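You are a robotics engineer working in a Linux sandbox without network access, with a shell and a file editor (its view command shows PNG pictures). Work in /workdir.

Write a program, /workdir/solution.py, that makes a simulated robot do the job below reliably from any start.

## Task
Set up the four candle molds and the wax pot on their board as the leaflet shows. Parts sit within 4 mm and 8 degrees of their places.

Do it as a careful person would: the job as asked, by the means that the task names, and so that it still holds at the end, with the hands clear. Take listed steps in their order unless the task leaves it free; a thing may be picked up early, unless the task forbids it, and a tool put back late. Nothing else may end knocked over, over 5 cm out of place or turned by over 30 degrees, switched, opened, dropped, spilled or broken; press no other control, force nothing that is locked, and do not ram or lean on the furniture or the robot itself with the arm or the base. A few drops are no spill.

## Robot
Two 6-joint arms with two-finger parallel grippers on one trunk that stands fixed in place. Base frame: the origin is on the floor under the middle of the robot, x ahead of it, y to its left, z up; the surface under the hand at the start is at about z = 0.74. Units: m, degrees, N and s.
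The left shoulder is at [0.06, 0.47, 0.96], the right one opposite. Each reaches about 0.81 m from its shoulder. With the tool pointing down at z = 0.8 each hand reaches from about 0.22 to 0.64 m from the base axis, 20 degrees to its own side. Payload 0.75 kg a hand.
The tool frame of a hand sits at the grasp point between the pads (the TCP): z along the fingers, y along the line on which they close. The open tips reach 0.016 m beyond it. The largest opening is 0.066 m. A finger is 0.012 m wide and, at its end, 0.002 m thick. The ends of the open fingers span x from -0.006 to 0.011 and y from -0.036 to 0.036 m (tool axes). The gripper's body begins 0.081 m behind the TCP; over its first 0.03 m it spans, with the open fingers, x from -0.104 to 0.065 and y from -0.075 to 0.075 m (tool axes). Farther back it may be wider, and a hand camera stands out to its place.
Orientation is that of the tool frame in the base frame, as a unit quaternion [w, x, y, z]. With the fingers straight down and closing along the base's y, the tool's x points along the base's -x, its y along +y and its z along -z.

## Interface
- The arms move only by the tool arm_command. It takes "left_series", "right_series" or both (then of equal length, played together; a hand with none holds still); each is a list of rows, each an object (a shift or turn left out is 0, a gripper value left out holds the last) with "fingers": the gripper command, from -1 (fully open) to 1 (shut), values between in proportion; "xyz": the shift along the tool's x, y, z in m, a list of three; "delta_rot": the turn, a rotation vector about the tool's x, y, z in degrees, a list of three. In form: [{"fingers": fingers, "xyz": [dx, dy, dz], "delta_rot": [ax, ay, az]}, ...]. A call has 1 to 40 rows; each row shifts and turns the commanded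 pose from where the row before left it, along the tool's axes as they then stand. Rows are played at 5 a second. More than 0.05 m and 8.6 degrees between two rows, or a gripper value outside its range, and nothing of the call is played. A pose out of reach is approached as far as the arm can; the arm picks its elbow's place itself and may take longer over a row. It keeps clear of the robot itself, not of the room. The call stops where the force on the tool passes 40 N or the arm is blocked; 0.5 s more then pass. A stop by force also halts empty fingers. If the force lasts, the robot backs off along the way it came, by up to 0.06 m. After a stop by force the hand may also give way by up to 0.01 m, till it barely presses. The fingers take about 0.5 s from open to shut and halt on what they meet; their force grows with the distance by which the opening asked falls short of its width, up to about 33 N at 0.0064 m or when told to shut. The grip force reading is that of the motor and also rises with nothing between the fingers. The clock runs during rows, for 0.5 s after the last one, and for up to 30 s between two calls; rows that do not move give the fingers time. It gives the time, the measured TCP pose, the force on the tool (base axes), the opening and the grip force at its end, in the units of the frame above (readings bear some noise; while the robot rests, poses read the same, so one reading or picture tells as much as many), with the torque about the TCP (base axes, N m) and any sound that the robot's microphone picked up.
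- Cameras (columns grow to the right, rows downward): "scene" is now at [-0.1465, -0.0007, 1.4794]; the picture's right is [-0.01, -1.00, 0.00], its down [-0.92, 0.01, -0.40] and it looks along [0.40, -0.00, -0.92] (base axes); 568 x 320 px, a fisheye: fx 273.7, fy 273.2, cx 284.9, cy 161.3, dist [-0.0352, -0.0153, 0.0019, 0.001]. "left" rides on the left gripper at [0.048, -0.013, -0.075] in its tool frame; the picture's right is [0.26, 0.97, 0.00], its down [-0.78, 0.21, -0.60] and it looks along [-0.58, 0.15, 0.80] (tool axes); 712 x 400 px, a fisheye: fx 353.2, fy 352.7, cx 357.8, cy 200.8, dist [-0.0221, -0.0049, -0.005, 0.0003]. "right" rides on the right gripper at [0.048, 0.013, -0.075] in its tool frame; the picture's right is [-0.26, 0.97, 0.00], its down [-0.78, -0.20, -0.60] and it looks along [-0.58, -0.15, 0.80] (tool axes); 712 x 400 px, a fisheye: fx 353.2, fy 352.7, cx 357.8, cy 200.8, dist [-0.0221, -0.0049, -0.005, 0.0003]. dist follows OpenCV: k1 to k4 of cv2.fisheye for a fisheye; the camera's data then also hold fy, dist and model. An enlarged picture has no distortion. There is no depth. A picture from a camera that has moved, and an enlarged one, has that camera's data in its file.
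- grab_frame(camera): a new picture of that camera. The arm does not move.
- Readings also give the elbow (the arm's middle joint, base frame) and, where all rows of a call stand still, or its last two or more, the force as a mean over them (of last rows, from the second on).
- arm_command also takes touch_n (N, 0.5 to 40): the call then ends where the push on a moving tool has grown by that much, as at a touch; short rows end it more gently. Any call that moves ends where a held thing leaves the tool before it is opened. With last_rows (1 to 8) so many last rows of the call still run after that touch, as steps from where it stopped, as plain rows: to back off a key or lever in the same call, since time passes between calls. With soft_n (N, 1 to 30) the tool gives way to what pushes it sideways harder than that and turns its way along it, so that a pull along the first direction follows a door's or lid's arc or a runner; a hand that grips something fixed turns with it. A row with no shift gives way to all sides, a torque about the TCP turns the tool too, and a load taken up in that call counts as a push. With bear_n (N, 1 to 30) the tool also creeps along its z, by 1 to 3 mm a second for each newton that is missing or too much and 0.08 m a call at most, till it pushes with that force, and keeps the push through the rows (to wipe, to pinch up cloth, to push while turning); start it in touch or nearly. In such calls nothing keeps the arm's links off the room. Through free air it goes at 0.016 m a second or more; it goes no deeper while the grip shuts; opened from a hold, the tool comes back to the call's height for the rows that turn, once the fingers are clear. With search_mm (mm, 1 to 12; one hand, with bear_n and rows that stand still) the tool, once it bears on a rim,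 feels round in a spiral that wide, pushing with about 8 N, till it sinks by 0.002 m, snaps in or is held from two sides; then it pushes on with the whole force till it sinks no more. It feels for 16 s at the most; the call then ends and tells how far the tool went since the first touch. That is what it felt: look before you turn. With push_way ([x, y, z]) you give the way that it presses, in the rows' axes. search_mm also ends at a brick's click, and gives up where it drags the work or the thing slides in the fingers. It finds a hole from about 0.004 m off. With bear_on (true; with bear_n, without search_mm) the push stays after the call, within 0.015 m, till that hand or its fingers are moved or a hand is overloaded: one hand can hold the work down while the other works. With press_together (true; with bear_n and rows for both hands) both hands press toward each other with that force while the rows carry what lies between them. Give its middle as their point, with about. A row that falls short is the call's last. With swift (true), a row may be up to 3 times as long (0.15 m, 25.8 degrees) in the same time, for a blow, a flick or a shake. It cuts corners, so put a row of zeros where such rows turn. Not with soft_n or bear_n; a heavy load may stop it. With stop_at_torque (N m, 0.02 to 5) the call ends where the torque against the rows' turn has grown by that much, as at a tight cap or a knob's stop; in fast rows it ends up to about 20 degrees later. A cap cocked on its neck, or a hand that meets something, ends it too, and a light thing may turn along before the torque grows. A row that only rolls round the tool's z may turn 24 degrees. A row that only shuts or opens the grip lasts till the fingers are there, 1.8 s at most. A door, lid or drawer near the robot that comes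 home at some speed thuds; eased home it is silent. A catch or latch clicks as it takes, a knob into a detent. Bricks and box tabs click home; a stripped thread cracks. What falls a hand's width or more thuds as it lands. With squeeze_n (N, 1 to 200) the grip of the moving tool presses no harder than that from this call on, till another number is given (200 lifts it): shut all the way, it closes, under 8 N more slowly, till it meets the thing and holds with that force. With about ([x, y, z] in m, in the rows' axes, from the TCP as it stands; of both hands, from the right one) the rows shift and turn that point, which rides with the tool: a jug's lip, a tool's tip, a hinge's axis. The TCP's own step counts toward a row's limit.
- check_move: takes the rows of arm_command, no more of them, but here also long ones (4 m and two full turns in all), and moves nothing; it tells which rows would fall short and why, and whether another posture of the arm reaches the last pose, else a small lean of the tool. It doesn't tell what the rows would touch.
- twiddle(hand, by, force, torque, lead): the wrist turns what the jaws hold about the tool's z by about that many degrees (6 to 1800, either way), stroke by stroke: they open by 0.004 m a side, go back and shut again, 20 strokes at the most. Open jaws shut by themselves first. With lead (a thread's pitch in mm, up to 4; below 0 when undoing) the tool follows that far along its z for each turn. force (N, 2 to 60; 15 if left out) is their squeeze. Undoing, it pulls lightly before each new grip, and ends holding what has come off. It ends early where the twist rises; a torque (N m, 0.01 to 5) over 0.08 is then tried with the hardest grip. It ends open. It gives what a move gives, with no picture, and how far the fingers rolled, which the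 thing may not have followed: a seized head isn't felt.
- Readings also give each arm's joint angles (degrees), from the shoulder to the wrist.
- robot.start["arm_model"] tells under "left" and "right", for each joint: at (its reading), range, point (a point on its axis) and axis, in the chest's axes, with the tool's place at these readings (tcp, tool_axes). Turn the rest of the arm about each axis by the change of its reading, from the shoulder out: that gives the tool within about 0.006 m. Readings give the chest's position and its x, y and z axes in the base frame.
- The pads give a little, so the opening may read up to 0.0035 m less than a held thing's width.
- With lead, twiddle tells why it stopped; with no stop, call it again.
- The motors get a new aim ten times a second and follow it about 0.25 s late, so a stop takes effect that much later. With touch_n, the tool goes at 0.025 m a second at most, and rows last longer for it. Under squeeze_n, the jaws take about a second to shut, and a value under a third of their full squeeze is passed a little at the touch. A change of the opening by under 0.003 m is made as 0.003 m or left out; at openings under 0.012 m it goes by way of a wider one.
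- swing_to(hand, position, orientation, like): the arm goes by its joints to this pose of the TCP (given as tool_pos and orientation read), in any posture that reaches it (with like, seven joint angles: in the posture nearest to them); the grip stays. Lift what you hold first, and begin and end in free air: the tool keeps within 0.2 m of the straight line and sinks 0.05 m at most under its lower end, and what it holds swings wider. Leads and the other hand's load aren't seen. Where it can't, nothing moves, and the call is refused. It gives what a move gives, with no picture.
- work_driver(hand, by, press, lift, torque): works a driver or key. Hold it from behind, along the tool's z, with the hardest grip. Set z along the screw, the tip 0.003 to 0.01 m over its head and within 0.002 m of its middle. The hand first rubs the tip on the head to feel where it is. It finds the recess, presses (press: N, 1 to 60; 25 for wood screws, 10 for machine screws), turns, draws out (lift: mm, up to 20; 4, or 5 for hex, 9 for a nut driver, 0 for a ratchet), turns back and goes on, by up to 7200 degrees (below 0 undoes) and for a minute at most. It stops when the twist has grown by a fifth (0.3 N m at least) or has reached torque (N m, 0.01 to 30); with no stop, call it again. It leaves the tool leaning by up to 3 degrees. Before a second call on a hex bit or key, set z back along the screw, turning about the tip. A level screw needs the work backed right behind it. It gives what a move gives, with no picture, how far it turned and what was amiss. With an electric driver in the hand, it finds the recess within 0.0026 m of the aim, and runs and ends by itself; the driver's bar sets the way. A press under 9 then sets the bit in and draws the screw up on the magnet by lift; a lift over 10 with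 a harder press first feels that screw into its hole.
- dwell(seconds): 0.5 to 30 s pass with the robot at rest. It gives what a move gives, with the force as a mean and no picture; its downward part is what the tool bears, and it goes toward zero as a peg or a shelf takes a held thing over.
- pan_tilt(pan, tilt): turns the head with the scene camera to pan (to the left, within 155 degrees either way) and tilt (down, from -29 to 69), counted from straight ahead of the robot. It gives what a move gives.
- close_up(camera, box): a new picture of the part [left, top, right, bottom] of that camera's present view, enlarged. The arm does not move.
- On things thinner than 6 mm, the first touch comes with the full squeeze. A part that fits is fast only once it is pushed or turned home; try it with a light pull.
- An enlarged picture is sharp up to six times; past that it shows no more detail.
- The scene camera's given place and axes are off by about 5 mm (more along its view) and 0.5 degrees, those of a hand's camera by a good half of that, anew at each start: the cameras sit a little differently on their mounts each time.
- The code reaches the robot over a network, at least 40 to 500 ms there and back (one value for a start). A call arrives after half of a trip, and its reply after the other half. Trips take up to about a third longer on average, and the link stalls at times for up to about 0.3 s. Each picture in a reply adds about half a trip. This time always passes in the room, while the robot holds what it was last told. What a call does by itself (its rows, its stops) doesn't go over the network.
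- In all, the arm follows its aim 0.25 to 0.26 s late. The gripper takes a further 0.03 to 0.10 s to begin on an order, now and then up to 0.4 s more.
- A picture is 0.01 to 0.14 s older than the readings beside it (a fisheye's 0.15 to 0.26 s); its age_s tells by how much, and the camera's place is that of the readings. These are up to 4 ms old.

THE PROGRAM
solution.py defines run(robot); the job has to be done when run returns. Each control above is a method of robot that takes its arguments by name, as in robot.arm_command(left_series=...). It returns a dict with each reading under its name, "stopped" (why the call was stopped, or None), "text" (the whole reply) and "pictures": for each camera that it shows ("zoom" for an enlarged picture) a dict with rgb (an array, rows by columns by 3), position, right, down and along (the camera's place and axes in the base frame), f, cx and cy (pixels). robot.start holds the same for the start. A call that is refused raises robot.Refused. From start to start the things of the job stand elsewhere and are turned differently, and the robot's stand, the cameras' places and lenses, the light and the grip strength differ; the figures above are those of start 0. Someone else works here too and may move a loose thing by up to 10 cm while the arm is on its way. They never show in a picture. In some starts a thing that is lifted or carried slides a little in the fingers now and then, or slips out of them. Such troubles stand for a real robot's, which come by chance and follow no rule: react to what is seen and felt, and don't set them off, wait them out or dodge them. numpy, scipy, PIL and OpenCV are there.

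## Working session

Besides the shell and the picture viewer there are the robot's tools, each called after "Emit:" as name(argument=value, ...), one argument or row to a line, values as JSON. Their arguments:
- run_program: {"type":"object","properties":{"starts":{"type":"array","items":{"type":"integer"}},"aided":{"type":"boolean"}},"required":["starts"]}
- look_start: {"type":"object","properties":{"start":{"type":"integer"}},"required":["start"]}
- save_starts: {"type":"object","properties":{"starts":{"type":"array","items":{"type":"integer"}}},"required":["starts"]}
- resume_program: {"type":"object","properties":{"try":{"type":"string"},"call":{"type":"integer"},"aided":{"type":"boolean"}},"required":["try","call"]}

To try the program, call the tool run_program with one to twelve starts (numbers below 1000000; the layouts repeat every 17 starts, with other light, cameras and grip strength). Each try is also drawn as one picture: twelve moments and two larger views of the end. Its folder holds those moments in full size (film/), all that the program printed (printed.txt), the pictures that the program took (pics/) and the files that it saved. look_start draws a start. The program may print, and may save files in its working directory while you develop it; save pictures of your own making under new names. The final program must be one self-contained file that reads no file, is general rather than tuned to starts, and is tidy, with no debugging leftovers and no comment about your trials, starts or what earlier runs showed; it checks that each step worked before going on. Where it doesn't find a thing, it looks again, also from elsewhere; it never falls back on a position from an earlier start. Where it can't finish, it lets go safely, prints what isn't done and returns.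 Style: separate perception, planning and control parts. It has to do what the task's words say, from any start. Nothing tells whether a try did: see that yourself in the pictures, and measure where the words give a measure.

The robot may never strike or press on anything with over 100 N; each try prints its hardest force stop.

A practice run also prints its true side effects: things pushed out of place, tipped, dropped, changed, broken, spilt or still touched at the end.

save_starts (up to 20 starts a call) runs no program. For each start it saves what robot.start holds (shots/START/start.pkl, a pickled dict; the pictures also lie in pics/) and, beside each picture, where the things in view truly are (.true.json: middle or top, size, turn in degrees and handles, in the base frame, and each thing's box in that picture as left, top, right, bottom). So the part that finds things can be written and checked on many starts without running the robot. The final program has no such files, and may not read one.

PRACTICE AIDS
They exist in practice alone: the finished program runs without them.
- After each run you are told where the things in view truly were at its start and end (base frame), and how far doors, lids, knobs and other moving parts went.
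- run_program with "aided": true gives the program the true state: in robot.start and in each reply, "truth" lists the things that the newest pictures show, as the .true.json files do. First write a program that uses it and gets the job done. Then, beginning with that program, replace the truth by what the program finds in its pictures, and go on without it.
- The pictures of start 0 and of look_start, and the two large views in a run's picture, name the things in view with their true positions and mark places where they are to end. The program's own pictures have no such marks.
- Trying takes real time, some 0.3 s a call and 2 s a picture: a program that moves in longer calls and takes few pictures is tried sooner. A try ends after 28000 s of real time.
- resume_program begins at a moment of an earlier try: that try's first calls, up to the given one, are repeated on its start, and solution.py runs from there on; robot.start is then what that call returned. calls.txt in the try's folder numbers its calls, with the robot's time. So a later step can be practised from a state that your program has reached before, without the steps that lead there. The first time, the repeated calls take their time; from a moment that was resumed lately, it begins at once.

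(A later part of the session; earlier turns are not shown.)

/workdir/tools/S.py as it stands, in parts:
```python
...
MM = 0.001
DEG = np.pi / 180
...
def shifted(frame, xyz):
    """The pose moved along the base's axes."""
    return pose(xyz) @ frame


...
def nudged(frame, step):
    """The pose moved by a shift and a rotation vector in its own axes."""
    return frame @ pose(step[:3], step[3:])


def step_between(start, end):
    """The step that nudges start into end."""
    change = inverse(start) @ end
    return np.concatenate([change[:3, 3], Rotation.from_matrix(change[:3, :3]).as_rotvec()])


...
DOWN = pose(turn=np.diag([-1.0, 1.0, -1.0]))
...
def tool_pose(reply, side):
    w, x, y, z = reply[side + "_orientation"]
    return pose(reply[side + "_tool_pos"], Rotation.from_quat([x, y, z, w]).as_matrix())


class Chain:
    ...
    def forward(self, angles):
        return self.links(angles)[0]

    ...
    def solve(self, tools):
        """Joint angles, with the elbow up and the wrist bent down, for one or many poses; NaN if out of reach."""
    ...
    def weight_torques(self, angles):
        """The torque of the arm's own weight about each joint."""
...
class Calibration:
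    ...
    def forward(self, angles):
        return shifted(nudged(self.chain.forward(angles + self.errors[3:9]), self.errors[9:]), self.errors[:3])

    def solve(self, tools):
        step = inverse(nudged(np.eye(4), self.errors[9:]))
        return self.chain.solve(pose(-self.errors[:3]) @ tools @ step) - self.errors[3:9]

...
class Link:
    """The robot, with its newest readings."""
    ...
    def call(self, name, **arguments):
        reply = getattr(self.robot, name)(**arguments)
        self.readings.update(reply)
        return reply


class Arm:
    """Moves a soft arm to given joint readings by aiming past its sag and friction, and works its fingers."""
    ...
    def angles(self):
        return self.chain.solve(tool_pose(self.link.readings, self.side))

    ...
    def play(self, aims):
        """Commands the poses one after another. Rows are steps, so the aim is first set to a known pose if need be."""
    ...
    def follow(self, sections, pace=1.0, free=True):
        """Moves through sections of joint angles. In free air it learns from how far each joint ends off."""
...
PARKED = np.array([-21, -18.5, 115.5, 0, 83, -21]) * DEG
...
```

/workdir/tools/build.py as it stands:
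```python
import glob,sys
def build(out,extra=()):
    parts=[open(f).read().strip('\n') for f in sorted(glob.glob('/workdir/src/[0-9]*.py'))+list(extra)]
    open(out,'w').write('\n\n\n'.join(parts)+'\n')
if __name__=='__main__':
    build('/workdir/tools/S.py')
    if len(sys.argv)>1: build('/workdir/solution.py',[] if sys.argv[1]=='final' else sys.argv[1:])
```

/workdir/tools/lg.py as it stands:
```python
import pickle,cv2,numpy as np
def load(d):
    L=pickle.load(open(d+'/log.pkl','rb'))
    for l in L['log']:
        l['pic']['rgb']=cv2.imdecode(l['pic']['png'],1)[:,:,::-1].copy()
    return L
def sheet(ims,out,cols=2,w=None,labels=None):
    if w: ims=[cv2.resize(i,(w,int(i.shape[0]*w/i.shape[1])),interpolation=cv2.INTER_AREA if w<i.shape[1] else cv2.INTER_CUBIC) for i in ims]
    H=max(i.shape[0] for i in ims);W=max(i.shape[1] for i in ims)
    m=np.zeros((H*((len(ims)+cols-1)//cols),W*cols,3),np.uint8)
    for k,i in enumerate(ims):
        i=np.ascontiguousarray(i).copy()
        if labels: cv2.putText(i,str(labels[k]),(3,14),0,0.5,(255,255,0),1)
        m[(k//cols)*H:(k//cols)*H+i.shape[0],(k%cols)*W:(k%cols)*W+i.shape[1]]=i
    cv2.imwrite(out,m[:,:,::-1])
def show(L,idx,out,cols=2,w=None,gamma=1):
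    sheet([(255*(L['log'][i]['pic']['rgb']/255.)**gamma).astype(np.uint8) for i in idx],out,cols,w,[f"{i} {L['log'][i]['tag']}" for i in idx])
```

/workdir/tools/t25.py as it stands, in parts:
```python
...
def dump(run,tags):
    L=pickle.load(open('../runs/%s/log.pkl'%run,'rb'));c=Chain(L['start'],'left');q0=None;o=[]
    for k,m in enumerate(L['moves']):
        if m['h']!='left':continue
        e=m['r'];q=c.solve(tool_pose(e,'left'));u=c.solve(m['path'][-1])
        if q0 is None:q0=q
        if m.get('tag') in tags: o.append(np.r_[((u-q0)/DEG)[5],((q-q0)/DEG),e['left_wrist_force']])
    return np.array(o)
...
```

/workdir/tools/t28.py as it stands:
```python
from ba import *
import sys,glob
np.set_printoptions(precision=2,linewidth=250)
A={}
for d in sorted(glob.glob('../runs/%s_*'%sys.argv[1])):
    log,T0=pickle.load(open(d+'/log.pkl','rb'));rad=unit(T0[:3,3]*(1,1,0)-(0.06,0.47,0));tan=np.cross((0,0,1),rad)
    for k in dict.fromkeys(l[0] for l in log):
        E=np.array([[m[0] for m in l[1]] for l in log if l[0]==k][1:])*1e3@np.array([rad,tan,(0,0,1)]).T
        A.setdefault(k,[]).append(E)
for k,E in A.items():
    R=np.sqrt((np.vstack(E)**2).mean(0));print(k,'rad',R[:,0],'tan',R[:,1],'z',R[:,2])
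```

```bash
cd /workdir/tools; sed -i "s#glob.glob('../runs/%s_\*'%sys.argv\[1\])):#glob.glob('../runs/%s_*/log.pkl'%sys.argv[1])):#; s#open(d+'/log.pkl','rb')#open(d,'rb')#" t28.py; python3 t28.py 016; cat >> t28.py <<'E'
if len(sys.argv)>2:
  for d in sorted(glob.glob('../runs/%s_*/log.pkl'%sys.argv[1])):
    log,T0=pickle.load(open(d,'rb'))
    for k in sys.argv[2]:
        H=np.array([m[1] for l in log if l[0]==k for m in l[1]]);Q=np.array([m[2] for l in log if l[0]==k for m in l[1]])/DEG
        print(k,' | '.join(' '.join('%5.2f±%.2f'%(Q[H[:,j]==h,j].mean(),Q[H[:,j]==h,j].std()) if (H[:,j]==h).any() else '-' for h in(-1,1)) for j in range(5)))
E
python3 t28.py 016 ABDEF | tail -10
```

```text
A rad [1.06 1.1  1.05 1.06 1.28 1.04 1.35] tan [1.2  1.03 1.32 0.9  1.16 1.1  0.89] z [1.18 1.44 1.4  0.7  1.49 1.44 1.13]
B rad [1.04 1.1  0.84 1.17 0.92 0.78 0.73] tan [1.23 0.93 1.1  0.74 0.92 0.95 0.86] z [1.79 1.42 0.68 1.25 1.13 1.28 1.03]
C rad [0.93 0.76 1.06 1.35 2.06 2.55 1.17] tan [0.93 1.23 0.98 0.96 0.91 0.79 1.05] z [2.13 2.24 1.9  2.89 2.95 4.05 2.67]
D rad [1.12 1.41 0.98 0.91 1.16 1.4  1.18] tan [0.64 0.7  0.71 0.28 0.59 0.82 0.87] z [1.62 1.29 1.07 0.82 1.28 1.67 1.66]
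E rad [1.55 1.01 1.12 0.88 1.22 1.36 1.5 ] tan [0.85 0.65 0.65 0.62 0.48 0.68 0.59] z [1.31 1.08 0.82 1.04 1.53 1.05 1.44]
F rad [1.71 1.09 0.81 0.63 1.11 0.73 1.13] tan [0.91 0.63 0.86 0.67 0.88 0.73 0.79] z [1.91 1.02 0.93 0.79 1.52 1.25 1.5 ]
A  0.03±0.05 -0.02±0.03 |  0.06±0.13  0.14±0.14 |  0.02±0.14  0.05±0.23 | -0.28±0.03 -0.06±0.08 | -0.05±0.21 -0.09±0.20
B  0.03±0.06 -0.02±0.09 | -0.09±0.18  0.07±0.19 | -0.17±0.26  0.04±0.35 | -0.05±0.16  0.07±0.17 | -0.09±0.32  0.24±0.24
D  0.03±0.03 -0.03±0.05 |  0.14±0.15 -0.11±0.17 |  0.07±0.18 -0.00±0.21 | -0.01±0.11 -0.01±0.07 | -0.07±0.23  0.15±0.21
E  0.03±0.04 -0.02±0.03 |  0.11±0.15 -0.11±0.16 |  0.02±0.14  0.02±0.24 | -0.00±0.06 -0.01±0.09 | -0.07±0.24  0.06±0.21
F  0.02±0.04 -0.01±0.03 |  0.04±0.10 -0.04±0.14 | -0.09±0.19 -0.06±0.22 | -0.04±0.11  0.05±0.15 |  0.02±0.19  0.35±0.34
A -0.05±0.12 -0.08±0.06 |  0.07±0.06  0.11±0.15 |  0.10±0.11 -0.12±0.21 | -0.08±0.13  0.06±0.12 |  0.01±0.19 -0.01±0.15
B  0.03±0.12 -0.03±0.07 | -0.02±0.13  0.01±0.14 | -0.02±0.25 -0.01±0.22 | -0.07±0.16  0.08±0.13 | -0.07±0.24  0.20±0.25
D  0.03±0.07 -0.03±0.07 |  0.10±0.12 -0.05±0.19 | -0.02±0.21 -0.06±0.20 | -0.04±0.09  0.03±0.11 | -0.03±0.22  0.06±0.14
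E  0.02±0.08 -0.04±0.08 |  0.14±0.23 -0.08±0.15 |  0.06±0.09 -0.09±0.25 | -0.01±0.09  0.01±0.10 | -0.04±0.19  0.10±0.13
F  0.03±0.06 -0.03±0.05 |  0.09±0.14 -0.09±0.14 |  0.04±0.10 -0.07±0.24 | -0.04±0.08  0.03±0.14 | -0.01±0.25  0.09±0.19
```

```bash
cd /workdir/tools; cat > exp10.py <<'E'
import pickle,os
def run(robot):
    st=int(os.getcwd().split('start')[-1])
    link=Link(robot);arm=Arm(link,'left');o=Arm(link,'right');log=[];c=arm.chain
    o.follow([np.linspace(o.angles(),PARKED,30)[1:]])
    T0=shifted(DOWN,{17:(0.5,0.17,0.90),34:(0.42,0.25,0.93)}[st])
    arm.follow([np.linspace(arm.angles(),c.solve(T0),30)[1:]])
    rng=np.random.default_rng(1)
    try:
        for name in ('none','step','ramp','creep','swing'):
            for j in (0,1,2,4) if name!='none' else (0,):
                for k in range(14):
                    q0=arm.angles();g=c.weight_torques(q0);band=arm.FRICTION+arm.LOADED_FRICTION*abs(g)
                    d=np.zeros(6);d[j]=(-1)**(k//2)*rng.uniform(0.05,0.3)*DEG*(0.5 if j==0 else 1);h=np.sign(d);u=q0-arm.SOFTNESS*g
                    if name=='none': us=[u+(0,0,0,0,0,DEG)]*3+[u];d*=0
                    if name=='step': us=[u+d+h*band]*3+[u+d]
                    if name=='ramp': us=[u+(d+h*band)*a for a in np.linspace(0.1,1,10)]+[u+d+h*band]+[u+d+h*band*a for a in (0.6,0.3,0)]
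                    if name=='creep': us=[u+d+h*band*0.75]*10+[u+d]
                    if name=='swing':
                        for v in (u+d+h*band,u+d):
                            T=c.forward(v);x,y,z,w=Rotation.from_matrix(T[:3,:3]).as_quat().tolist()
                            link.call('swing_to',hand='left',position=T[:3,3].tolist(),orientation=[w,x,y,z]);arm.aim=T
                    else: arm.play([c.forward(v) for v in us])
                    log.append((name,j,d,arm.angles()-q0,link.readings['t']))
    finally: pickle.dump((log,T0),open('log.pkl','wb'))
E
python3 build.py exp10.py; cat > t29.py <<'E'
from ba import *
import glob
np.set_printoptions(precision=2,linewidth=250)
for d in sorted(glob.glob('../runs/017_*/log.pkl')):
    log,T0=pickle.load(open(d,'rb'))
    for k in dict.fromkeys(l[:2] for l in log):
        M=[l for l in log if l[:2]==k];j=k[1];D=np.array([l[2] for l in M])/DEG;A=np.array([l[3] for l in M])/DEG;s=np.sign(D[:,j])
        e=A-D;print(k,'+ %5.2f±%.2f  - %5.2f±%.2f'%(e[s>=0,j].mean(),e[s>=0,j].std(),e[s<=0,j].mean(),e[s<=0,j].std()),'rms',np.sqrt((e**2).mean(0))[:5],'dt %.1f'%((M[-1][4]-M[0][4])/13))
E
```

```text
(no output)
```

Emit:
run_program(
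  starts=[17,34],
)

```text
start 17: the program ran to its end; ended at 545 s after 298 calls; force stops 0; side effects: none; picture: runs/017_start17/film.png
truly, at the start (base frame, m): mold board middle [0.508, 0.045, 0.757], turned -84.0 degrees; floor seal middle [0.369, 0.117, 0.748], turned -171.0 degrees; side panel middle [0.502, 0.432, 0.794], turned 2.0 degrees; side panel middle [0.503, 0.39, 0.794], turned 2.0 degrees; side panel middle [0.504, 0.348, 0.794], turned 2.0 degrees; side panel middle [0.506, 0.306, 0.794], turned 2.0 degrees; clamp collar middle [0.291, 0.22, 0.752], turned -100.0 degrees; long bridge middle [0.449, 0.535, 0.749], turned -179.0 degrees; long wick pin middle [0.291, 0.44, 0.801], turned -110.0 degrees; votive mold middle [0.384, -0.288, 0.765], turned 55.0 degrees; short wick pin middle [0.364, -0.109, 0.78], turned -2.0 degrees; wick bar middle [0.318, -0.229, 0.749], turned -96.0 degrees; votive mold middle [0.528, -0.323, 0.765], turned -150.0 degrees; short wick pin middle [0.289, -0.152, 0.78], turned -134.0 degrees; wick bar middle [0.425, -0.409, 0.749], turned -49.0 degrees; votive mold middle [0.489, -0.219, 0.765], turned 165.0 degrees
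truly, at the end (base frame, m): mold board middle [0.508, 0.045, 0.757], turned -84.0 degrees; floor seal middle [0.369, 0.117, 0.748], turned -171.0 degrees; side panel middle [0.502, 0.432, 0.794], turned 2.0 degrees; side panel middle [0.503, 0.39, 0.794], turned 2.0 degrees; side panel middle [0.504, 0.348, 0.794], turned 2.0 degrees; side panel middle [0.506, 0.306, 0.794], turned 2.0 degrees; clamp collar middle [0.291, 0.22, 0.752], turned -100.0 degrees; long bridge middle [0.449, 0.535, 0.749], turned -179.0 degrees; long wick pin middle [0.291, 0.44, 0.801], turned -110.0 degrees; votive mold middle [0.384, -0.288, 0.765], turned 55.0 degrees; short wick pin middle [0.364, -0.109, 0.78], turned -2.0 degrees; wick bar middle [0.318, -0.229, 0.749], turned -96.0 degrees; votive mold middle [0.528, -0.323, 0.765], turned -150.0 degrees; short wick pin middle [0.289, -0.152, 0.78], turned -134.0 degrees; wick bar middle [0.425, -0.409, 0.749], turned -49.0 degrees; votive mold middle [0.489, -0.219, 0.765], turned 165.0 degrees

start 34: the program ran to its end; ended at 639 s after 298 calls; force stops 0; side effects: none; picture: runs/017_start34/film.png
truly, at the start (base frame, m): mold board middle [0.508, 0.045, 0.757], turned -84.0 degrees; floor seal middle [0.369, 0.117, 0.748], turned -171.0 degrees; side panel middle [0.502, 0.432, 0.794], turned 2.0 degrees; side panel middle [0.503, 0.39, 0.794], turned 2.0 degrees; side panel middle [0.504, 0.348, 0.794], turned 2.0 degrees; side panel middle [0.506, 0.306, 0.794], turned 2.0 degrees; clamp collar middle [0.291, 0.22, 0.752], turned -100.0 degrees; long bridge middle [0.449, 0.535, 0.749], turned -179.0 degrees; long wick pin middle [0.291, 0.44, 0.801], turned -110.0 degrees; votive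 mold middle [0.384, -0.288, 0.765], turned 55.0 degrees; short wick pin middle [0.364, -0.109, 0.78], turned -2.0 degrees; wick bar middle [0.318, -0.229, 0.749], turned -96.0 degrees; votive mold middle [0.528, -0.323, 0.765], turned -150.0 degrees; short wick pin middle [0.289, -0.152, 0.78], turned -134.0 degrees; wick bar middle [0.425, -0.409, 0.749], turned -49.0 degrees; votive mold middle [0.489, -0.219, 0.765], turned 165.0 degrees
truly, at the end (base frame, m): mold board middle [0.508, 0.045, 0.757], turned -84.0 degrees; floor seal middle [0.369, 0.117, 0.748], turned -171.0 degrees; side panel middle [0.502, 0.432, 0.794], turned 2.0 degrees; side panel middle [0.503, 0.39, 0.794], turned 2.0 degrees; side panel middle [0.504, 0.348, 0.794], turned 2.0 degrees; side panel middle [0.506, 0.306, 0.794], turned 2.0 degrees; clamp collar middle [0.291, 0.22, 0.752], turned -100.0 degrees; long bridge middle [0.449, 0.535, 0.749], turned -179.0 degrees; long wick pin middle [0.291, 0.44, 0.801], turned -110.0 degrees; votive mold middle [0.384, -0.288, 0.765], turned 55.0 degrees; short wick pin middle [0.364, -0.109, 0.78], turned -2.0 degrees; wick bar middle [0.318, -0.229, 0.749], turned -96.0 degrees; votive mold middle [0.528, -0.323, 0.765], turned -150.0 degrees; short wick pin middle [0.289, -0.152, 0.78], turned -134.0 degrees; wick bar middle [0.425, -0.409, 0.749], turned -49.0 degrees; votive mold middle [0.489, -0.219, 0.765], turned 165.0 degrees
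```

```bash
cd /workdir/tools; python3 t29.py
```

```text
('none', 0) +  0.00±0.02  -  0.00±0.02 rms [0.02 0.05 0.09 0.1  0.14] dt 1.4
('step', 0) + -0.07±0.03  -  0.08±0.05 rms [0.09 0.02 0.06 0.03 0.06] dt 1.4
('step', 1) +  0.28±0.16  -  0.14±0.13 rms [0.02 0.27 0.12 0.06 0.25] dt 1.4
('step', 2) + -0.02±0.12  - -0.07±0.16 rms [0.04 0.06 0.15 0.08 0.17] dt 1.4
('step', 4) +  0.17±0.23  - -0.18±0.20 rms [0.03 0.04 0.12 0.06 0.28] dt 1.4
('ramp', 0) + -0.07±0.04  -  0.06±0.01 rms [0.07 0.03 0.07 0.04 0.07] dt 3.4
('ramp', 1) +  0.02±0.15  -  0.02±0.12 rms [0.06 0.14 0.24 0.08 0.24] dt 3.4
('ramp', 2) +  0.19±0.18  - -0.28±0.14 rms [0.14 0.1  0.28 0.08 0.25] dt 3.4
('ramp', 4) + -0.09±0.19  -  0.19±0.19 rms [0.12 0.11 0.21 0.05 0.24] dt 3.4
('creep', 0) + -0.10±0.03  - -0.17±0.05 rms [0.14 0.07 0.12 0.03 0.13] dt 2.8
('creep', 1) + -0.17±0.07  - -0.05±0.06 rms [0.22 0.15 0.11 0.07 0.15] dt 2.8
('creep', 2) +  0.18±0.23  - -0.08±0.18 rms [0.17 0.06 0.25 0.05 0.16] dt 2.8
('creep', 4) + -0.11±0.14  -  0.21±0.10 rms [0.16 0.07 0.14 0.03 0.2 ] dt 2.8
('swing', 0) + -0.08±0.04  -  0.01±0.04 rms [0.08 0.03 0.07 0.05 0.13] dt 1.6
('swing', 1) +  0.22±0.09  -  0.09±0.09 rms [0.04 0.2  0.09 0.07 0.14] dt 1.6
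('swing', 2) + -0.04±0.24  -  0.05±0.06 rms [0.05 0.06 0.19 0.07 0.29] dt 1.6
('swing', 4) + -0.08±0.12  - -0.25±0.21 rms [0.02 0.06 0.1  0.05 0.24] dt 1.6
('none', 0) + -0.00±0.03  - -0.00±0.03 rms [0.03 0.04 0.06 0.05 0.16] dt 1.7
('step', 0) + -0.07±0.03  - -0.03±0.07 rms [0.08 0.03 0.04 0.06 0.11] dt 1.7
('step', 1) +  0.05±0.07  -  0.07±0.10 rms [0.04 0.1  0.08 0.11 0.17] dt 1.7
('step', 2) +  0.13±0.24  - -0.00±0.07 rms [0.04 0.05 0.21 0.11 0.15] dt 1.7
('step', 4) + -0.12±0.13  -  0.07±0.17 rms [0.02 0.05 0.05 0.06 0.18] dt 1.7
('ramp', 0) + -0.06±0.02  -  0.04±0.05 rms [0.07 0.03 0.05 0.04 0.08] dt 3.7
('ramp', 1) + -0.15±0.08  - -0.08±0.06 rms [0.05 0.15 0.32 0.17 0.29] dt 3.7
('ramp', 2) +  0.63±0.16  -  0.26±0.11 rms [0.05 0.04 0.52 0.13 0.61] dt 3.7
('ramp', 4) + -0.49±0.19  - -0.58±0.10 rms [0.04 0.05 0.19 0.18 0.55] dt 3.7
('creep', 0) + -0.11±0.03  -  0.09±0.03 rms [0.1  0.04 0.1  0.09 0.31] dt 3.1
('creep', 1) + -0.16±0.05  - -0.11±0.15 rms [0.06 0.17 0.21 0.16 0.54] dt 3.1
('creep', 2) +  0.27±0.24  -  0.13±0.06 rms [0.03 0.05 0.29 0.29 0.5 ] dt 3.1
('creep', 4) + -0.38±0.08  - -0.53±0.14 rms [0.04 0.04 0.1  0.34 0.46] dt 3.1
('swing', 0) + -0.06±0.04  -  0.02±0.07 rms [0.07 0.02 0.05 0.25 0.07] dt 2.2
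('swing', 1) +  0.15±0.08  -  0.11±0.04 rms [0.05 0.15 0.07 0.37 0.21] dt 2.2
('swing', 2) +  0.05±0.12  - -0.06±0.03 rms [0.05 0.03 0.11 0.25 0.11] dt 2.2
('swing', 4) + -0.13±0.15  - -0.03±0.19 rms [0.04 0.03 0.07 0.2  0.2 ] dt 2.2
```

```bash
cd /workdir/tools; cat > t30.py <<'E'
from ba import *
import glob
np.set_printoptions(precision=2,linewidth=250)
for d in sorted(glob.glob('../runs/017_*/log.pkl')):
    log,T0=pickle.load(open(d,'rb'));A=np.array([l[3] for l in log])/DEG;D=np.array([l[2] for l in log])/DEG
    for i in range(0,len(log),14): print(log[i][:2],'cum',A[:i].sum(0)[:5].round(1),'mean',(A-D)[i:i+14].mean(0)[:5],'sd',(A-D)[i:i+14].std(0)[:5])
E
python3 t30.py; sed -n 150,153p ../runs/017_start34/calls.txt | cut -c1-600
```

```text
('none', 0) cum [0. 0. 0. 0. 0.] mean [ 0.   -0.   -0.02 -0.07 -0.03] sd [0.02 0.05 0.09 0.07 0.13]
('step', 0) cum [ 0.  -0.  -0.3 -1.  -0.4] mean [-0.01 -0.   -0.03 -0.01  0.03] sd [0.09 0.02 0.05 0.03 0.05]
('step', 1) cum [-0.  -0.  -0.7 -1.1 -0. ] mean [-0.    0.22  0.01 -0.04 -0.14] sd [0.02 0.16 0.12 0.05 0.21]
('step', 2) cum [-0.   3.7 -0.6 -1.6 -2. ] mean [-0.    0.   -0.04 -0.04 -0.01] sd [0.04 0.06 0.14 0.07 0.17]
('step', 4) cum [-0.1  3.7 -0.9 -2.2 -2.1] mean [-0.   -0.   -0.06 -0.02  0.02] sd [0.03 0.04 0.1  0.06 0.28]
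('ramp', 0) cum [-0.1  3.7 -1.7 -2.5 -1.4] mean [-0.01 -0.01 -0.02 -0.02  0.02] sd [0.07 0.03 0.07 0.03 0.07]
('ramp', 1) cum [-0.2  3.5 -1.9 -2.8 -1.2] mean [-0.05  0.02 -0.03 -0.04  0.01] sd [0.04 0.14 0.24 0.07 0.24]
('ramp', 2) cum [-0.9  3.9 -2.3 -3.3 -1. ] mean [-0.13 -0.03 -0.01 -0.02  0.03] sd [0.07 0.09 0.28 0.08 0.25]
('ramp', 4) cum [-2.6  3.6 -2.4 -3.5 -0.5] mean [-0.11 -0.05  0.02 -0.    0.03] sd [0.05 0.1  0.21 0.05 0.24]
('creep', 0) cum [-4.2  2.9 -2.1 -3.5  0.2] mean [-0.13 -0.04  0.01 -0.01  0.02] sd [0.05 0.06 0.12 0.03 0.13]
('creep', 1) cum [-5.9  2.4 -2.  -3.7  0.5] mean [-0.21 -0.12  0.07  0.05 -0.06] sd [0.04 0.09 0.09 0.05 0.14]
('creep', 2) cum [-8.9  1.1 -1.  -3.  -0.3] mean [-0.16 -0.04  0.07  0.01  0.01] sd [0.05 0.04 0.24 0.05 0.16]
('creep', 4) cum [-11.2   0.6   0.5  -2.8  -0.2] mean [-0.16 -0.02 -0.06  0.01  0.02] sd [0.05 0.07 0.12 0.02 0.2 ]
('swing', 0) cum [-13.4   0.3  -0.3  -2.7   0.4] mean [-0.05 -0.   -0.03  0.    0.02] sd [0.06 0.03 0.06 0.05 0.12]
('swing', 1) cum [-13.8   0.2  -0.7  -2.6   0.8] mean [-0.    0.16 -0.01 -0.04 -0.01] sd [0.04 0.11 0.09 0.06 0.14]
('swing', 2) cum [-13.8   3.1  -0.9  -3.1   0.6] mean [-0.   -0.01  0.   -0.04 -0.14] sd [0.05 0.06 0.19 0.06 0.26]
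('swing', 4) cum [-13.9   3.   -0.4  -3.6  -1.4] mean [-0.   -0.01  0.   -0.   -0.15] sd [0.02 0.06 0.1  0.05 0.19]
('none', 0) cum [0. 0. 0. 0. 0.] mean [-0.   -0.01  0.   -0.01 -0.04] sd [0.03 0.04 0.06 0.05 0.16]
('step', 0) cum [-0.  -0.1  0.  -0.1 -0.5] mean [-0.06 -0.01 -0.02  0.01  0.03] sd [0.05 0.03 0.04 0.06 0.1 ]
('step', 1) cum [-0.7 -0.2 -0.2 -0.1 -0.1] mean [ 0.    0.06 -0.01 -0.07 -0.02] sd [0.04 0.08 0.08 0.08 0.17]
('step', 2) cum [-0.7  1.2 -0.4 -1.1 -0.4] mean [-0.   -0.01  0.07 -0.04 -0.07] sd [0.04 0.05 0.2  0.1  0.13]
('step', 4) cum [-0.7  1.1  0.9 -1.7 -1.4] mean [-0.   -0.   -0.01 -0.01 -0.04] sd [0.02 0.04 0.05 0.06 0.18]
('ramp', 0) cum [-0.8  1.   0.8 -1.9 -1.6] mean [-0.02 -0.02  0.02 -0.   -0.02] sd [0.06 0.02 0.05 0.04 0.08]
('ramp', 1) cum [-1.   0.8  1.1 -1.9 -1.8] mean [ 0.   -0.12  0.29 -0.14 -0.21] sd [0.05 0.08 0.15 0.09 0.2 ]
('ramp', 2) cum [-1.  -0.8  5.1 -3.9 -4.7] mean [-0.01 -0.04  0.47 -0.09 -0.59] sd [0.05 0.02 0.23 0.09 0.15]
('ramp', 4) cum [ -1.1  -1.3  11.8  -5.2 -12.9] mean [ 0.   -0.03  0.16 -0.08 -0.53] sd [0.04 0.03 0.09 0.16 0.16]
('creep', 0) cum [ -1.1  -1.8  14.1  -6.3 -20. ] mean [-0.02 -0.03  0.07 -0.   -0.27] sd [0.1  0.03 0.06 0.09 0.14]
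('creep', 1) cum [ -1.3  -2.2  15.1  -6.4 -23.8] mean [-0.02 -0.14  0.16 -0.01 -0.51] sd [0.06 0.11 0.13 0.16 0.18]
('creep', 2) cum [ -1.6  -3.8  17.4  -6.6 -30.9] mean [-0.01 -0.03  0.21 -0.2  -0.46] sd [0.03 0.04 0.2  0.21 0.19]
('creep', 4) cum [ -1.7  -4.2  20.9  -9.3 -37.3] mean [-0.   -0.02  0.06 -0.28 -0.44] sd [0.04 0.04 0.08 0.2  0.13]
('swing', 0) cum [ -1.7  -4.4  21.8 -13.2 -43.2] mean [-0.03 -0.   -0.02 -0.04 -0.  ] sd [0.07 0.02 0.05 0.24 0.07]
('swing', 1) cum [ -1.9  -4.5  21.5 -13.7 -43.3] mean [ 0.    0.13 -0.01 -0.23 -0.  ] sd [0.05 0.07 0.07 0.29 0.21]
('swing', 2) cum [ -1.9  -2.1  21.4 -17.  -43.4] mean [ 0.01 -0.01  0.   -0.15 -0.04] sd [0.05 0.03 0.11 0.2  0.1 ]
('swing', 4) cum [ -1.8  -2.2  21.9 -19.1 -43.9] mean [-0.   -0.   -0.01 -0.09 -0.09] sd [0.04 0.03 0.07 0.18 0.18]
150 401.3 s arm_command
151 404.4 s arm_command
152 407.5 s arm_command
153 410.6 s arm_command
```

```bash
cd /workdir/tools; cat > exp11.py <<'E'
import pickle,os
def run(robot):
    link=Link(robot);arm=Arm(link,'left');o=Arm(link,'right');log=[];c=arm.chain
    o.follow([np.linspace(o.angles(),PARKED,30)[1:]])
    T0=shifted(DOWN,(0.42,0.25,0.95))
    arm.follow([np.linspace(arm.angles(),c.solve(T0),30)[1:]]);A=arm.aim.copy();u=c.solve(A)
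    band=np.array([0.3,1.5,1,0.6,0.6,0.6])*DEG
    def sync():
        x,y,z,w=Rotation.from_matrix(A[:3,:3]).as_quat().tolist()
        link.call('swing_to',hand='left',position=A[:3,3].tolist(),orientation=[w,x,y,z]);arm.aim=A.copy()
    def meas():
        arm.play([c.forward(u+band*a*(-1)**k) for k,a in enumerate(np.linspace(1,0,7)) for _ in range(2)]);return tool_pose(link.readings,'left')
    try:
        for name,step,n in [('none',(0,)*6,0)]*3+[('x%.2f'%s,(s*MM,0,0,0,0,0),39) for s in (0.02,0.04,0.06,0.08,0.14,0.26)]+[('y%.2f'%s,(0,s*MM,0,0,0,0),39) for s in (0.04,0.14)]+[('rz%.3f'%s,(0,0,0,0,0,s*DEG),39) for s in (0.014,0.04,0.06,0.14)]+[('ry%.3f'%s,(0,0,0,0,s*DEG,0),39) for s in (0.014,0.04,0.06,0.14)]+[('x1+ry%.3f'%s,(0.5*MM,0,0,0,s*DEG,0),39) for s in (0.014,0.04)]+[('ry.2+x%.2f'%s,(s*MM,0,0,0,0.2*DEG,0),39) for s in (0.02,0.04)]+[('calls x0.1',(0.1*MM,0,0,0,0,0),-20),('calls x0.3',(0.3*MM,0,0,0,0,0),-20),('calls ry0.1',(0,0,0,0,0.1*DEG,0),-20),('calls z1',(0,0,MM,0,0,0),-20)]:
            sync();P=meas()
            for rep in range(3):
                path=[A]
                for i in range(abs(n)): path.append(nudged(path[-1],np.array(step,float)))
                if n>=0: arm.play(path[1:]+[A])
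                elif rep<2:
                    for p in path[1:]+[A]: arm.play([p])
            d=step_between(P,meas());print('%-12s'%name,(d[:3]/MM).round(1),(d[3:]/DEG).round(1))
    finally: pass
E
python3 build.py exp11.py
```

```text
(no output)
```

Emit:
run_program(
  starts=[17],
)

```text
start 17: the program ran to its end; ended at 872 s after 322 calls; force stops 0; side effects: none; picture: runs/018_start17/film.png
truly, at the start (base frame, m): mold board middle [0.508, 0.045, 0.757], turned -84.0 degrees; floor seal middle [0.369, 0.117, 0.748], turned -171.0 degrees; side panel middle [0.502, 0.432, 0.794], turned 2.0 degrees; side panel middle [0.503, 0.39, 0.794], turned 2.0 degrees; side panel middle [0.504, 0.348, 0.794], turned 2.0 degrees; side panel middle [0.506, 0.306, 0.794], turned 2.0 degrees; clamp collar middle [0.291, 0.22, 0.752], turned -100.0 degrees; long bridge middle [0.449, 0.535, 0.749], turned -179.0 degrees; long wick pin middle [0.291, 0.44, 0.801], turned -110.0 degrees; votive mold middle [0.384, -0.288, 0.765], turned 55.0 degrees; short wick pin middle [0.364, -0.109, 0.78], turned -2.0 degrees; wick bar middle [0.318, -0.229, 0.749], turned -96.0 degrees; votive mold middle [0.528, -0.323, 0.765], turned -150.0 degrees; short wick pin middle [0.289, -0.152, 0.78], turned -134.0 degrees; wick bar middle [0.425, -0.409, 0.749], turned -49.0 degrees; votive mold middle [0.489, -0.219, 0.765], turned 165.0 degrees
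truly, at the end (base frame, m): mold board middle [0.508, 0.045, 0.757], turned -84.0 degrees; floor seal middle [0.369, 0.117, 0.748], turned -171.0 degrees; side panel middle [0.502, 0.432, 0.794], turned 2.0 degrees; side panel middle [0.503, 0.39, 0.794], turned 2.0 degrees; side panel middle [0.504, 0.348, 0.794], turned 2.0 degrees; side panel middle [0.506, 0.306, 0.794], turned 2.0 degrees; clamp collar middle [0.291, 0.22, 0.752], turned -100.0 degrees; long bridge middle [0.449, 0.535, 0.749], turned -179.0 degrees; long wick pin middle [0.291, 0.44, 0.801], turned -110.0 degrees; votive mold middle [0.384, -0.288, 0.765], turned 55.0 degrees; short wick pin middle [0.364, -0.109, 0.78], turned -2.0 degrees; wick bar middle [0.318, -0.229, 0.749], turned -96.0 degrees; votive mold middle [0.528, -0.323, 0.765], turned -150.0 degrees; short wick pin middle [0.289, -0.152, 0.78], turned -134.0 degrees; wick bar middle [0.425, -0.409, 0.749], turned -49.0 degrees; votive mold middle [0.489, -0.219, 0.765], turned 165.0 degrees
none         [ 1.1 -0.4  0.5] [ 0.1  0.1 -0.2]
none         [-0.2 -1.  -0.8] [ 0.1 -0.2 -0. ]
none         [ 0.  -0.7  0.5] [ 0.  -0.1 -0.1]
x0.02        [-1.8 -0.4  1.1] [-0.1  0.2 -0.1]
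x0.04        [-3.8 -0.5 -0.7] [0.3 0.1 0. ]
x0.06        [4.7 0.1 1. ] [-0.3  0.1  0.2]
x0.08        [2.3 0.4 0.9] [-0.   0.1  0. ]
x0.14        [-4.2 -0.2 -0.7] [ 0.1 -0.1 -0.1]
x0.26        [ 4.1  0.3 -0.2] [ 0.  -0.2 -0.2]
y0.04        [-0.4 -5.5  0.3] [-0.1 -0.1  0.1]
y0.14        [-0.2 -4.1  0.7] [-0.2  0.1  0.2]
rz0.014      [-1.3 -0.1 -0.6] [ 0.2 -0.2 -0.6]
rz0.040      [-0.7 -0.1  0.4] [-0.1 -0.  -0. ]
rz0.060      [ 0.1 -0.5  0.6] [-0.   0.1  0.1]
rz0.140      [-0.2  1.7 -0.3] [-0.2 -0.1  0.1]
ry0.014      [ 0.1 -0.1 -0.7] [ 0.  -0.7 -0. ]
ry0.040      [-0.2 -0.4  0.3] [-0.  -0.1  0.2]
ry0.060      [ 0.5 -0.1 -1.2] [ 0.2 -0.2 -0. ]
ry0.140      [-0.5  0.3  0.3] [-0.2  0.1 -0.1]
x1+ry0.014   [0.7 0.9 1.4] [-0.1 -0.3  0.2]
x1+ry0.040   [-0.3  0.3  1.6] [-0.3  0.2  0.1]
ry.2+x0.02   [-2.8  0.3 -0.4] [-0.  -0.   0.2]
ry.2+x0.04   [-3.5 -1.2 -0.2] [-0.1 -0.   0.1]
calls x0.1   [ 0.9 -0.8  0.5] [-0.   0.2  0. ]
calls x0.3   [-0.9  0.1  1.4] [-0.1  0.   0. ]
calls ry0.1  [1.1 0.8 0.8] [-0.1  0.3  0.2]
calls z1     [-0.8 -0.2  0.3] [-0.3 -0.1 -0.1]
```

```bash
cd /workdir; ls; ls src tools runs; wc -l src/*; cat src/00_head.py src/10_geometry.py src/20_shape.py
```

```text
pics
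runs
shots
solution.py
src
start0
tools
view
runs:
002_start1
003_start1
004_start1
005_start1
006_start1
007_start1
008_start10
008_start13
009_start1
010_start1
011_start1
011_start18
011_start35
011_start52
011_start69
011_start86
012_start1
013_start17
013_start19
013_start20
013_start21
013_start22
013_start23
013_start24
013_start25
013_start26
013_start28
013_start29
013_start32
014_start17
015_start17
016_start17
016_start34
016_start51
017_start17
017_start34
018_start17

src:
00_head.py
10_geometry.py
20_shape.py
21_models.py
22_kinds.py
30_view.py
31_search.py
32_eyes.py
40_kin.py
50_plan.py
60_control.py
70_job.py

tools:
S.py
SD.py
ba.py
build.py
cal_008_start10.pkl
cal_008_start13.pkl
cams006.pkl
cams006b.pkl
dbg.py
dry.py
exp10.py
exp11.py
exp2.py
exp3.py
exp4.py
exp5.py
exp6.py
exp7.py
exp8.py
exp9.py
exp_head.py
lg.py
mont.py
ov.py
rp.py
t1.py
t10.py
t11.py
t12.py
t13.py
t14.py
t15.py
t16.py
t17.py
t18.py
t19.py
t2.py
t20.py
t21.py
t22.py
t23.py
t24.py
t25.py
t26.py
t27.py
t28.py
t29.py
t3.py
t30.py
t4.py
t5.py
t6.py
t7.py
t8.py
t9.py
   19 src/00_head.py
   98 src/10_geometry.py
  121 src/20_shape.py
  107 src/21_models.py
   99 src/22_kinds.py
  294 src/30_view.py
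   97 src/31_search.py
  179 src/32_eyes.py
  117 src/40_kin.py
  262 src/50_plan.py
  129 src/60_control.py
  162 src/70_job.py
 1684 total
"""Sets up the candle mold set on its board, step by step as its leaflet shows.

Perception fits edge models of the parts to enlarged camera pictures and learns how far the arms' readings are off.
Planning picks a hand and a grasp that reach and clear both ends of each move, with a hand-over where one arm can't.
Control steers the soft arms by their joint readings and sets the parts down under the eye of the cameras.
Lengths are in metres; a pose is a 4 x 4 matrix; a part's own frame has its origin in the middle of its foot.
"""
import itertools
from dataclasses import dataclass
from functools import cached_property, lru_cache

import cv2
import numpy as np
from scipy.spatial import ConvexHull, KDTree
from scipy.spatial.transform import Rotation

MM = 0.001
DEG = np.pi / 180
TABLE_Z = 0.74
# ======================================================================================================================
# Geometry
# ======================================================================================================================


def rotation(vector):
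    return cv2.Rodrigues(np.array(vector, float))[0]


def pose(xyz=(0, 0, 0), turn=(0, 0, 0)):
    """The pose at xyz, turned by a rotation vector or matrix."""
    result = np.eye(4)
    result[:3, :3] = turn if np.ndim(turn) == 2 else rotation(turn)
    result[:3, 3] = xyz
    return result


def upright(x, y, z, yaw=0.0):
    return pose((x, y, z), (0, 0, yaw))


def inverse(frame):
    return pose(-frame[:3, :3].T @ frame[:3, 3], frame[:3, :3].T)


def carry(frame, points):
    return np.asarray(points) @ frame[:3, :3].T + frame[:3, 3]


def shifted(frame, xyz):
    """The pose moved along the base's axes."""
    return pose(xyz) @ frame


def raised(frame, height):
    return shifted(frame, (0, 0, height))


def nudged(frame, step):
    """The pose moved by a shift and a rotation vector in its own axes."""
    return frame @ pose(step[:3], step[3:])


def step_between(start, end):
    """The step that nudges start into end."""
    change = inverse(start) @ end
    return np.concatenate([change[:3, 3], Rotation.from_matrix(change[:3, :3]).as_rotvec()])


def apart(first, second):
    """Distance and angle between two poses."""
    step = step_between(first, second)
    return np.linalg.norm(step[:3]), np.linalg.norm(step[3:])


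def yaw_of(frame):
    return np.arctan2(frame[1, 0], frame[0, 0])


def lean_of(frame):
    return np.arccos(np.clip(frame[2, 2], -1, 1))


def wrapped(angle, period=2 * np.pi):
    return (angle + period / 2) % period - period / 2


def unit(vectors):
    return vectors / (np.linalg.norm(vectors, axis=-1, keepdims=True) + 1e-12)


def spread(shift, turn):
    """Standard deviations of a pose, from millimetres and degrees (one value or three of each)."""
    return np.concatenate([np.ones(3) * shift * MM, np.ones(3) * turn * DEG])


class Convex:
    """A convex solid, kept as its bounding planes."""

    def __init__(self, corners):
        hull = ConvexHull(corners)
        planes = hull.equations[np.unique(hull.equations.round(6), axis=0, return_index=True)[1]]
        self.normals, self.offsets = planes[:, :3], planes[:, 3]
        self.corners = np.asarray(corners, float)[hull.vertices]
        self.faces = np.asarray(corners, float)[hull.simplices]

    def distance(self, points):
        """How far the points lie outside; near corners this is less than the true distance."""
        return (self.normals @ np.atleast_2d(points).T + self.offsets[:, None]).max(axis=0)

    def hides(self, eye, points, margin):
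        """Which lines of sight from the eye to the points enter the solid, grown by the margin."""
        at_eye = self.normals @ eye + self.offsets - margin
        rate = self.normals @ (points - eye).T
        crossing = -at_eye[:, None] / np.where(np.abs(rate) < 1e-12, 1e-12, rate)
        enters = np.where(rate < 0, crossing, 0).max(axis=0)
        leaves = np.where(rate >= 0, crossing, 1).min(axis=0)
        return (enters > 0) & (enters < np.minimum(leaves, 1))
# ======================================================================================================================
# Models of the things (their measures are in millimetres)
# ======================================================================================================================


class Shape:
    """The edges that a camera can see on a thing, and the solids that make it up."""

    def __init__(self, colour=None, spacing=1.5):
        self.colour, self.spacing = colour, spacing
        self.points, self.tangents = np.zeros((0, 3)), np.zeros((0, 3))
        self.rounds, self.solids = np.zeros((0, 8)), []

    def samples(self, points, tangents):
        self.points = np.vstack([self.points, points * MM])
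        self.tangents = np.vstack([self.tangents, unit(np.broadcast_to(tangents, points.shape))])
        return self

    def line(self, start, end):
        start, end = np.array(start, float), np.array(end, float)
        length = np.linalg.norm(end - start)
        inset = min(0.25, 1.2 / length)
        fractions = np.linspace(inset, 1 - inset, max(3, round(length / self.spacing)))
        return self.samples(start + fractions[:, None] * (end - start), end - start)

    def loop(self, corners):
        for start, end in zip(corners, np.roll(corners, -1, axis=0)):
            self.line(start, end)
        return self

    def rectangle(self, half_x, half_y, z, x=0.0, y=0.0):
        return self.loop([(x + i * half_x, y + j * half_y, z) for i, j in QUADRANTS])

    def circle(self, radius, z, x=0.0):
        angles = np.linspace(0, 2 * np.pi, max(16, round(2 * np.pi * radius / self.spacing)), endpoint=False)
        cos, sin, zero = np.cos(angles), np.sin(angles), 0 * angles
        return self.samples(np.c_[x + radius * cos, radius * sin, zero + z], np.c_[-sin, cos, zero])

    def solid(self, corners):
        self.solids.append(Convex(np.array(corners, float) * MM))
        return self

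    def block(self, half_x, half_y, low, high, x=0.0, y=0.0):
        return self.solid([(x + i * half_x, y + j * half_y, z) for i, j in QUADRANTS for z in (low, high)])

    def uprights(self, half_x, half_y, low, high, x=0.0, y=0.0):
        for i, j in QUADRANTS:
            self.line((x + i * half_x, y + j * half_y, low), (x + i * half_x, y + j * half_y, high))
        return self

    def box(self, half_x, half_y, low, high, x=0.0, y=0.0):
        self.rectangle(half_x, half_y, low, x, y).rectangle(half_x, half_y, high, x, y)
        return self.uprights(half_x, half_y, low, high, x, y).block(half_x, half_y, low, high, x, y)

    def rod(self, start, end, radius, end_radius=None):
        """A round solid, whose two outline edges depend on where it is seen from."""
        start, end, end_radius = np.array(start, float), np.array(end, float), end_radius or radius
        length, axis = np.linalg.norm(end - start), unit(end - start)
        flare = (end_radius - radius) / length
        for way in np.arange(1.5, length - 1.4, self.spacing):
            self.rounds = np.vstack([self.rounds, (*(start + way * axis) * MM, *axis, (radius + way * flare) * MM, flare)])
        across = np.linalg.svd(axis[None])[2][1:]
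        angles = np.linspace(0, 2 * np.pi, 24 if radius > 5 else 8, endpoint=False)
        ring = np.c_[np.cos(angles), np.sin(angles)] @ across
        return self.solid(np.vstack([start + radius * ring, end + end_radius * ring]))

    def cylinder(self, radius, low, high, top_radius=None):
        self.circle(radius, low).circle(top_radius or radius, high)
        return self.rod((0, 0, low), (0, 0, high), radius, top_radius)

    def edges(self, eye, most=10 ** 4):
        """Points and tangents of the edges that the thing doesn't hide itself from an eye in its frame."""
        centres, axes, radii, flares = np.split(self.rounds, (3, 6, 7), axis=1)
        along = ((eye - centres) * axes).sum(axis=1, keepdims=True)
        out = eye - centres - along * axes
        cos = np.clip((radii + flares * along) / (np.linalg.norm(out, axis=1, keepdims=True) + 1e-9), -1, 1)
        points, tangents, sideways = [self.points], [self.tangents], np.abs(cos[:, 0]) < 0.95
        for side in (-1, 1):
            radial = cos * unit(out) + side * np.sqrt(1 - cos ** 2) * np.cross(axes, unit(out))
            points.append((centres + radii * radial)[sideways])
            tangents.append(unit(axes + flares * radial)[sideways])
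        every = sum(map(len, points)) // most + 1
        points, tangents = np.vstack(points)[::every], np.vstack(tangents)[::every]
        seen = ~self.hides(eye, points, -0.15 * MM)
        return points[seen], tangents[seen]

    def hides(self, eye, points, margin):
        hidden = np.zeros(len(points), bool)
        for solid in self.solids:
            hidden |= solid.hides(eye, points, margin)
        return hidden

    def distance(self, points):
        return np.min([solid.distance(points) for solid in self.solids], axis=0)

    @cached_property
    def corners(self):
        return np.vstack([solid.corners for solid in self.solids])

    @cached_property
    def size(self):
        return np.ptp(self.corners, axis=0)

    @cached_property
    def middle(self):
        return (self.corners.min(axis=0) + self.corners.max(axis=0)) / 2

    @cached_property
    def skin(self):
        """Points all over the surface, some millimetres apart."""
        stride = np.clip(self.size.max() / 20, 3 * MM, 10 * MM)
        points = [self.corners, self.points]
        for face in np.vstack([solid.faces for solid in self.solids]):
            count = int(np.linalg.norm(face - np.roll(face, 1, axis=0), axis=1).max() / stride) + 1
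            i, j = np.tril_indices(count + 1)
            points.append(np.c_[count - i, i - j, j] @ face / count)
        points = np.vstack(points)
        return points[np.unique((points / stride).round(), axis=0, return_index=True)[1]]


QUADRANTS = ((1, 1), (-1, 1), (-1, -1), (1, -1))
```

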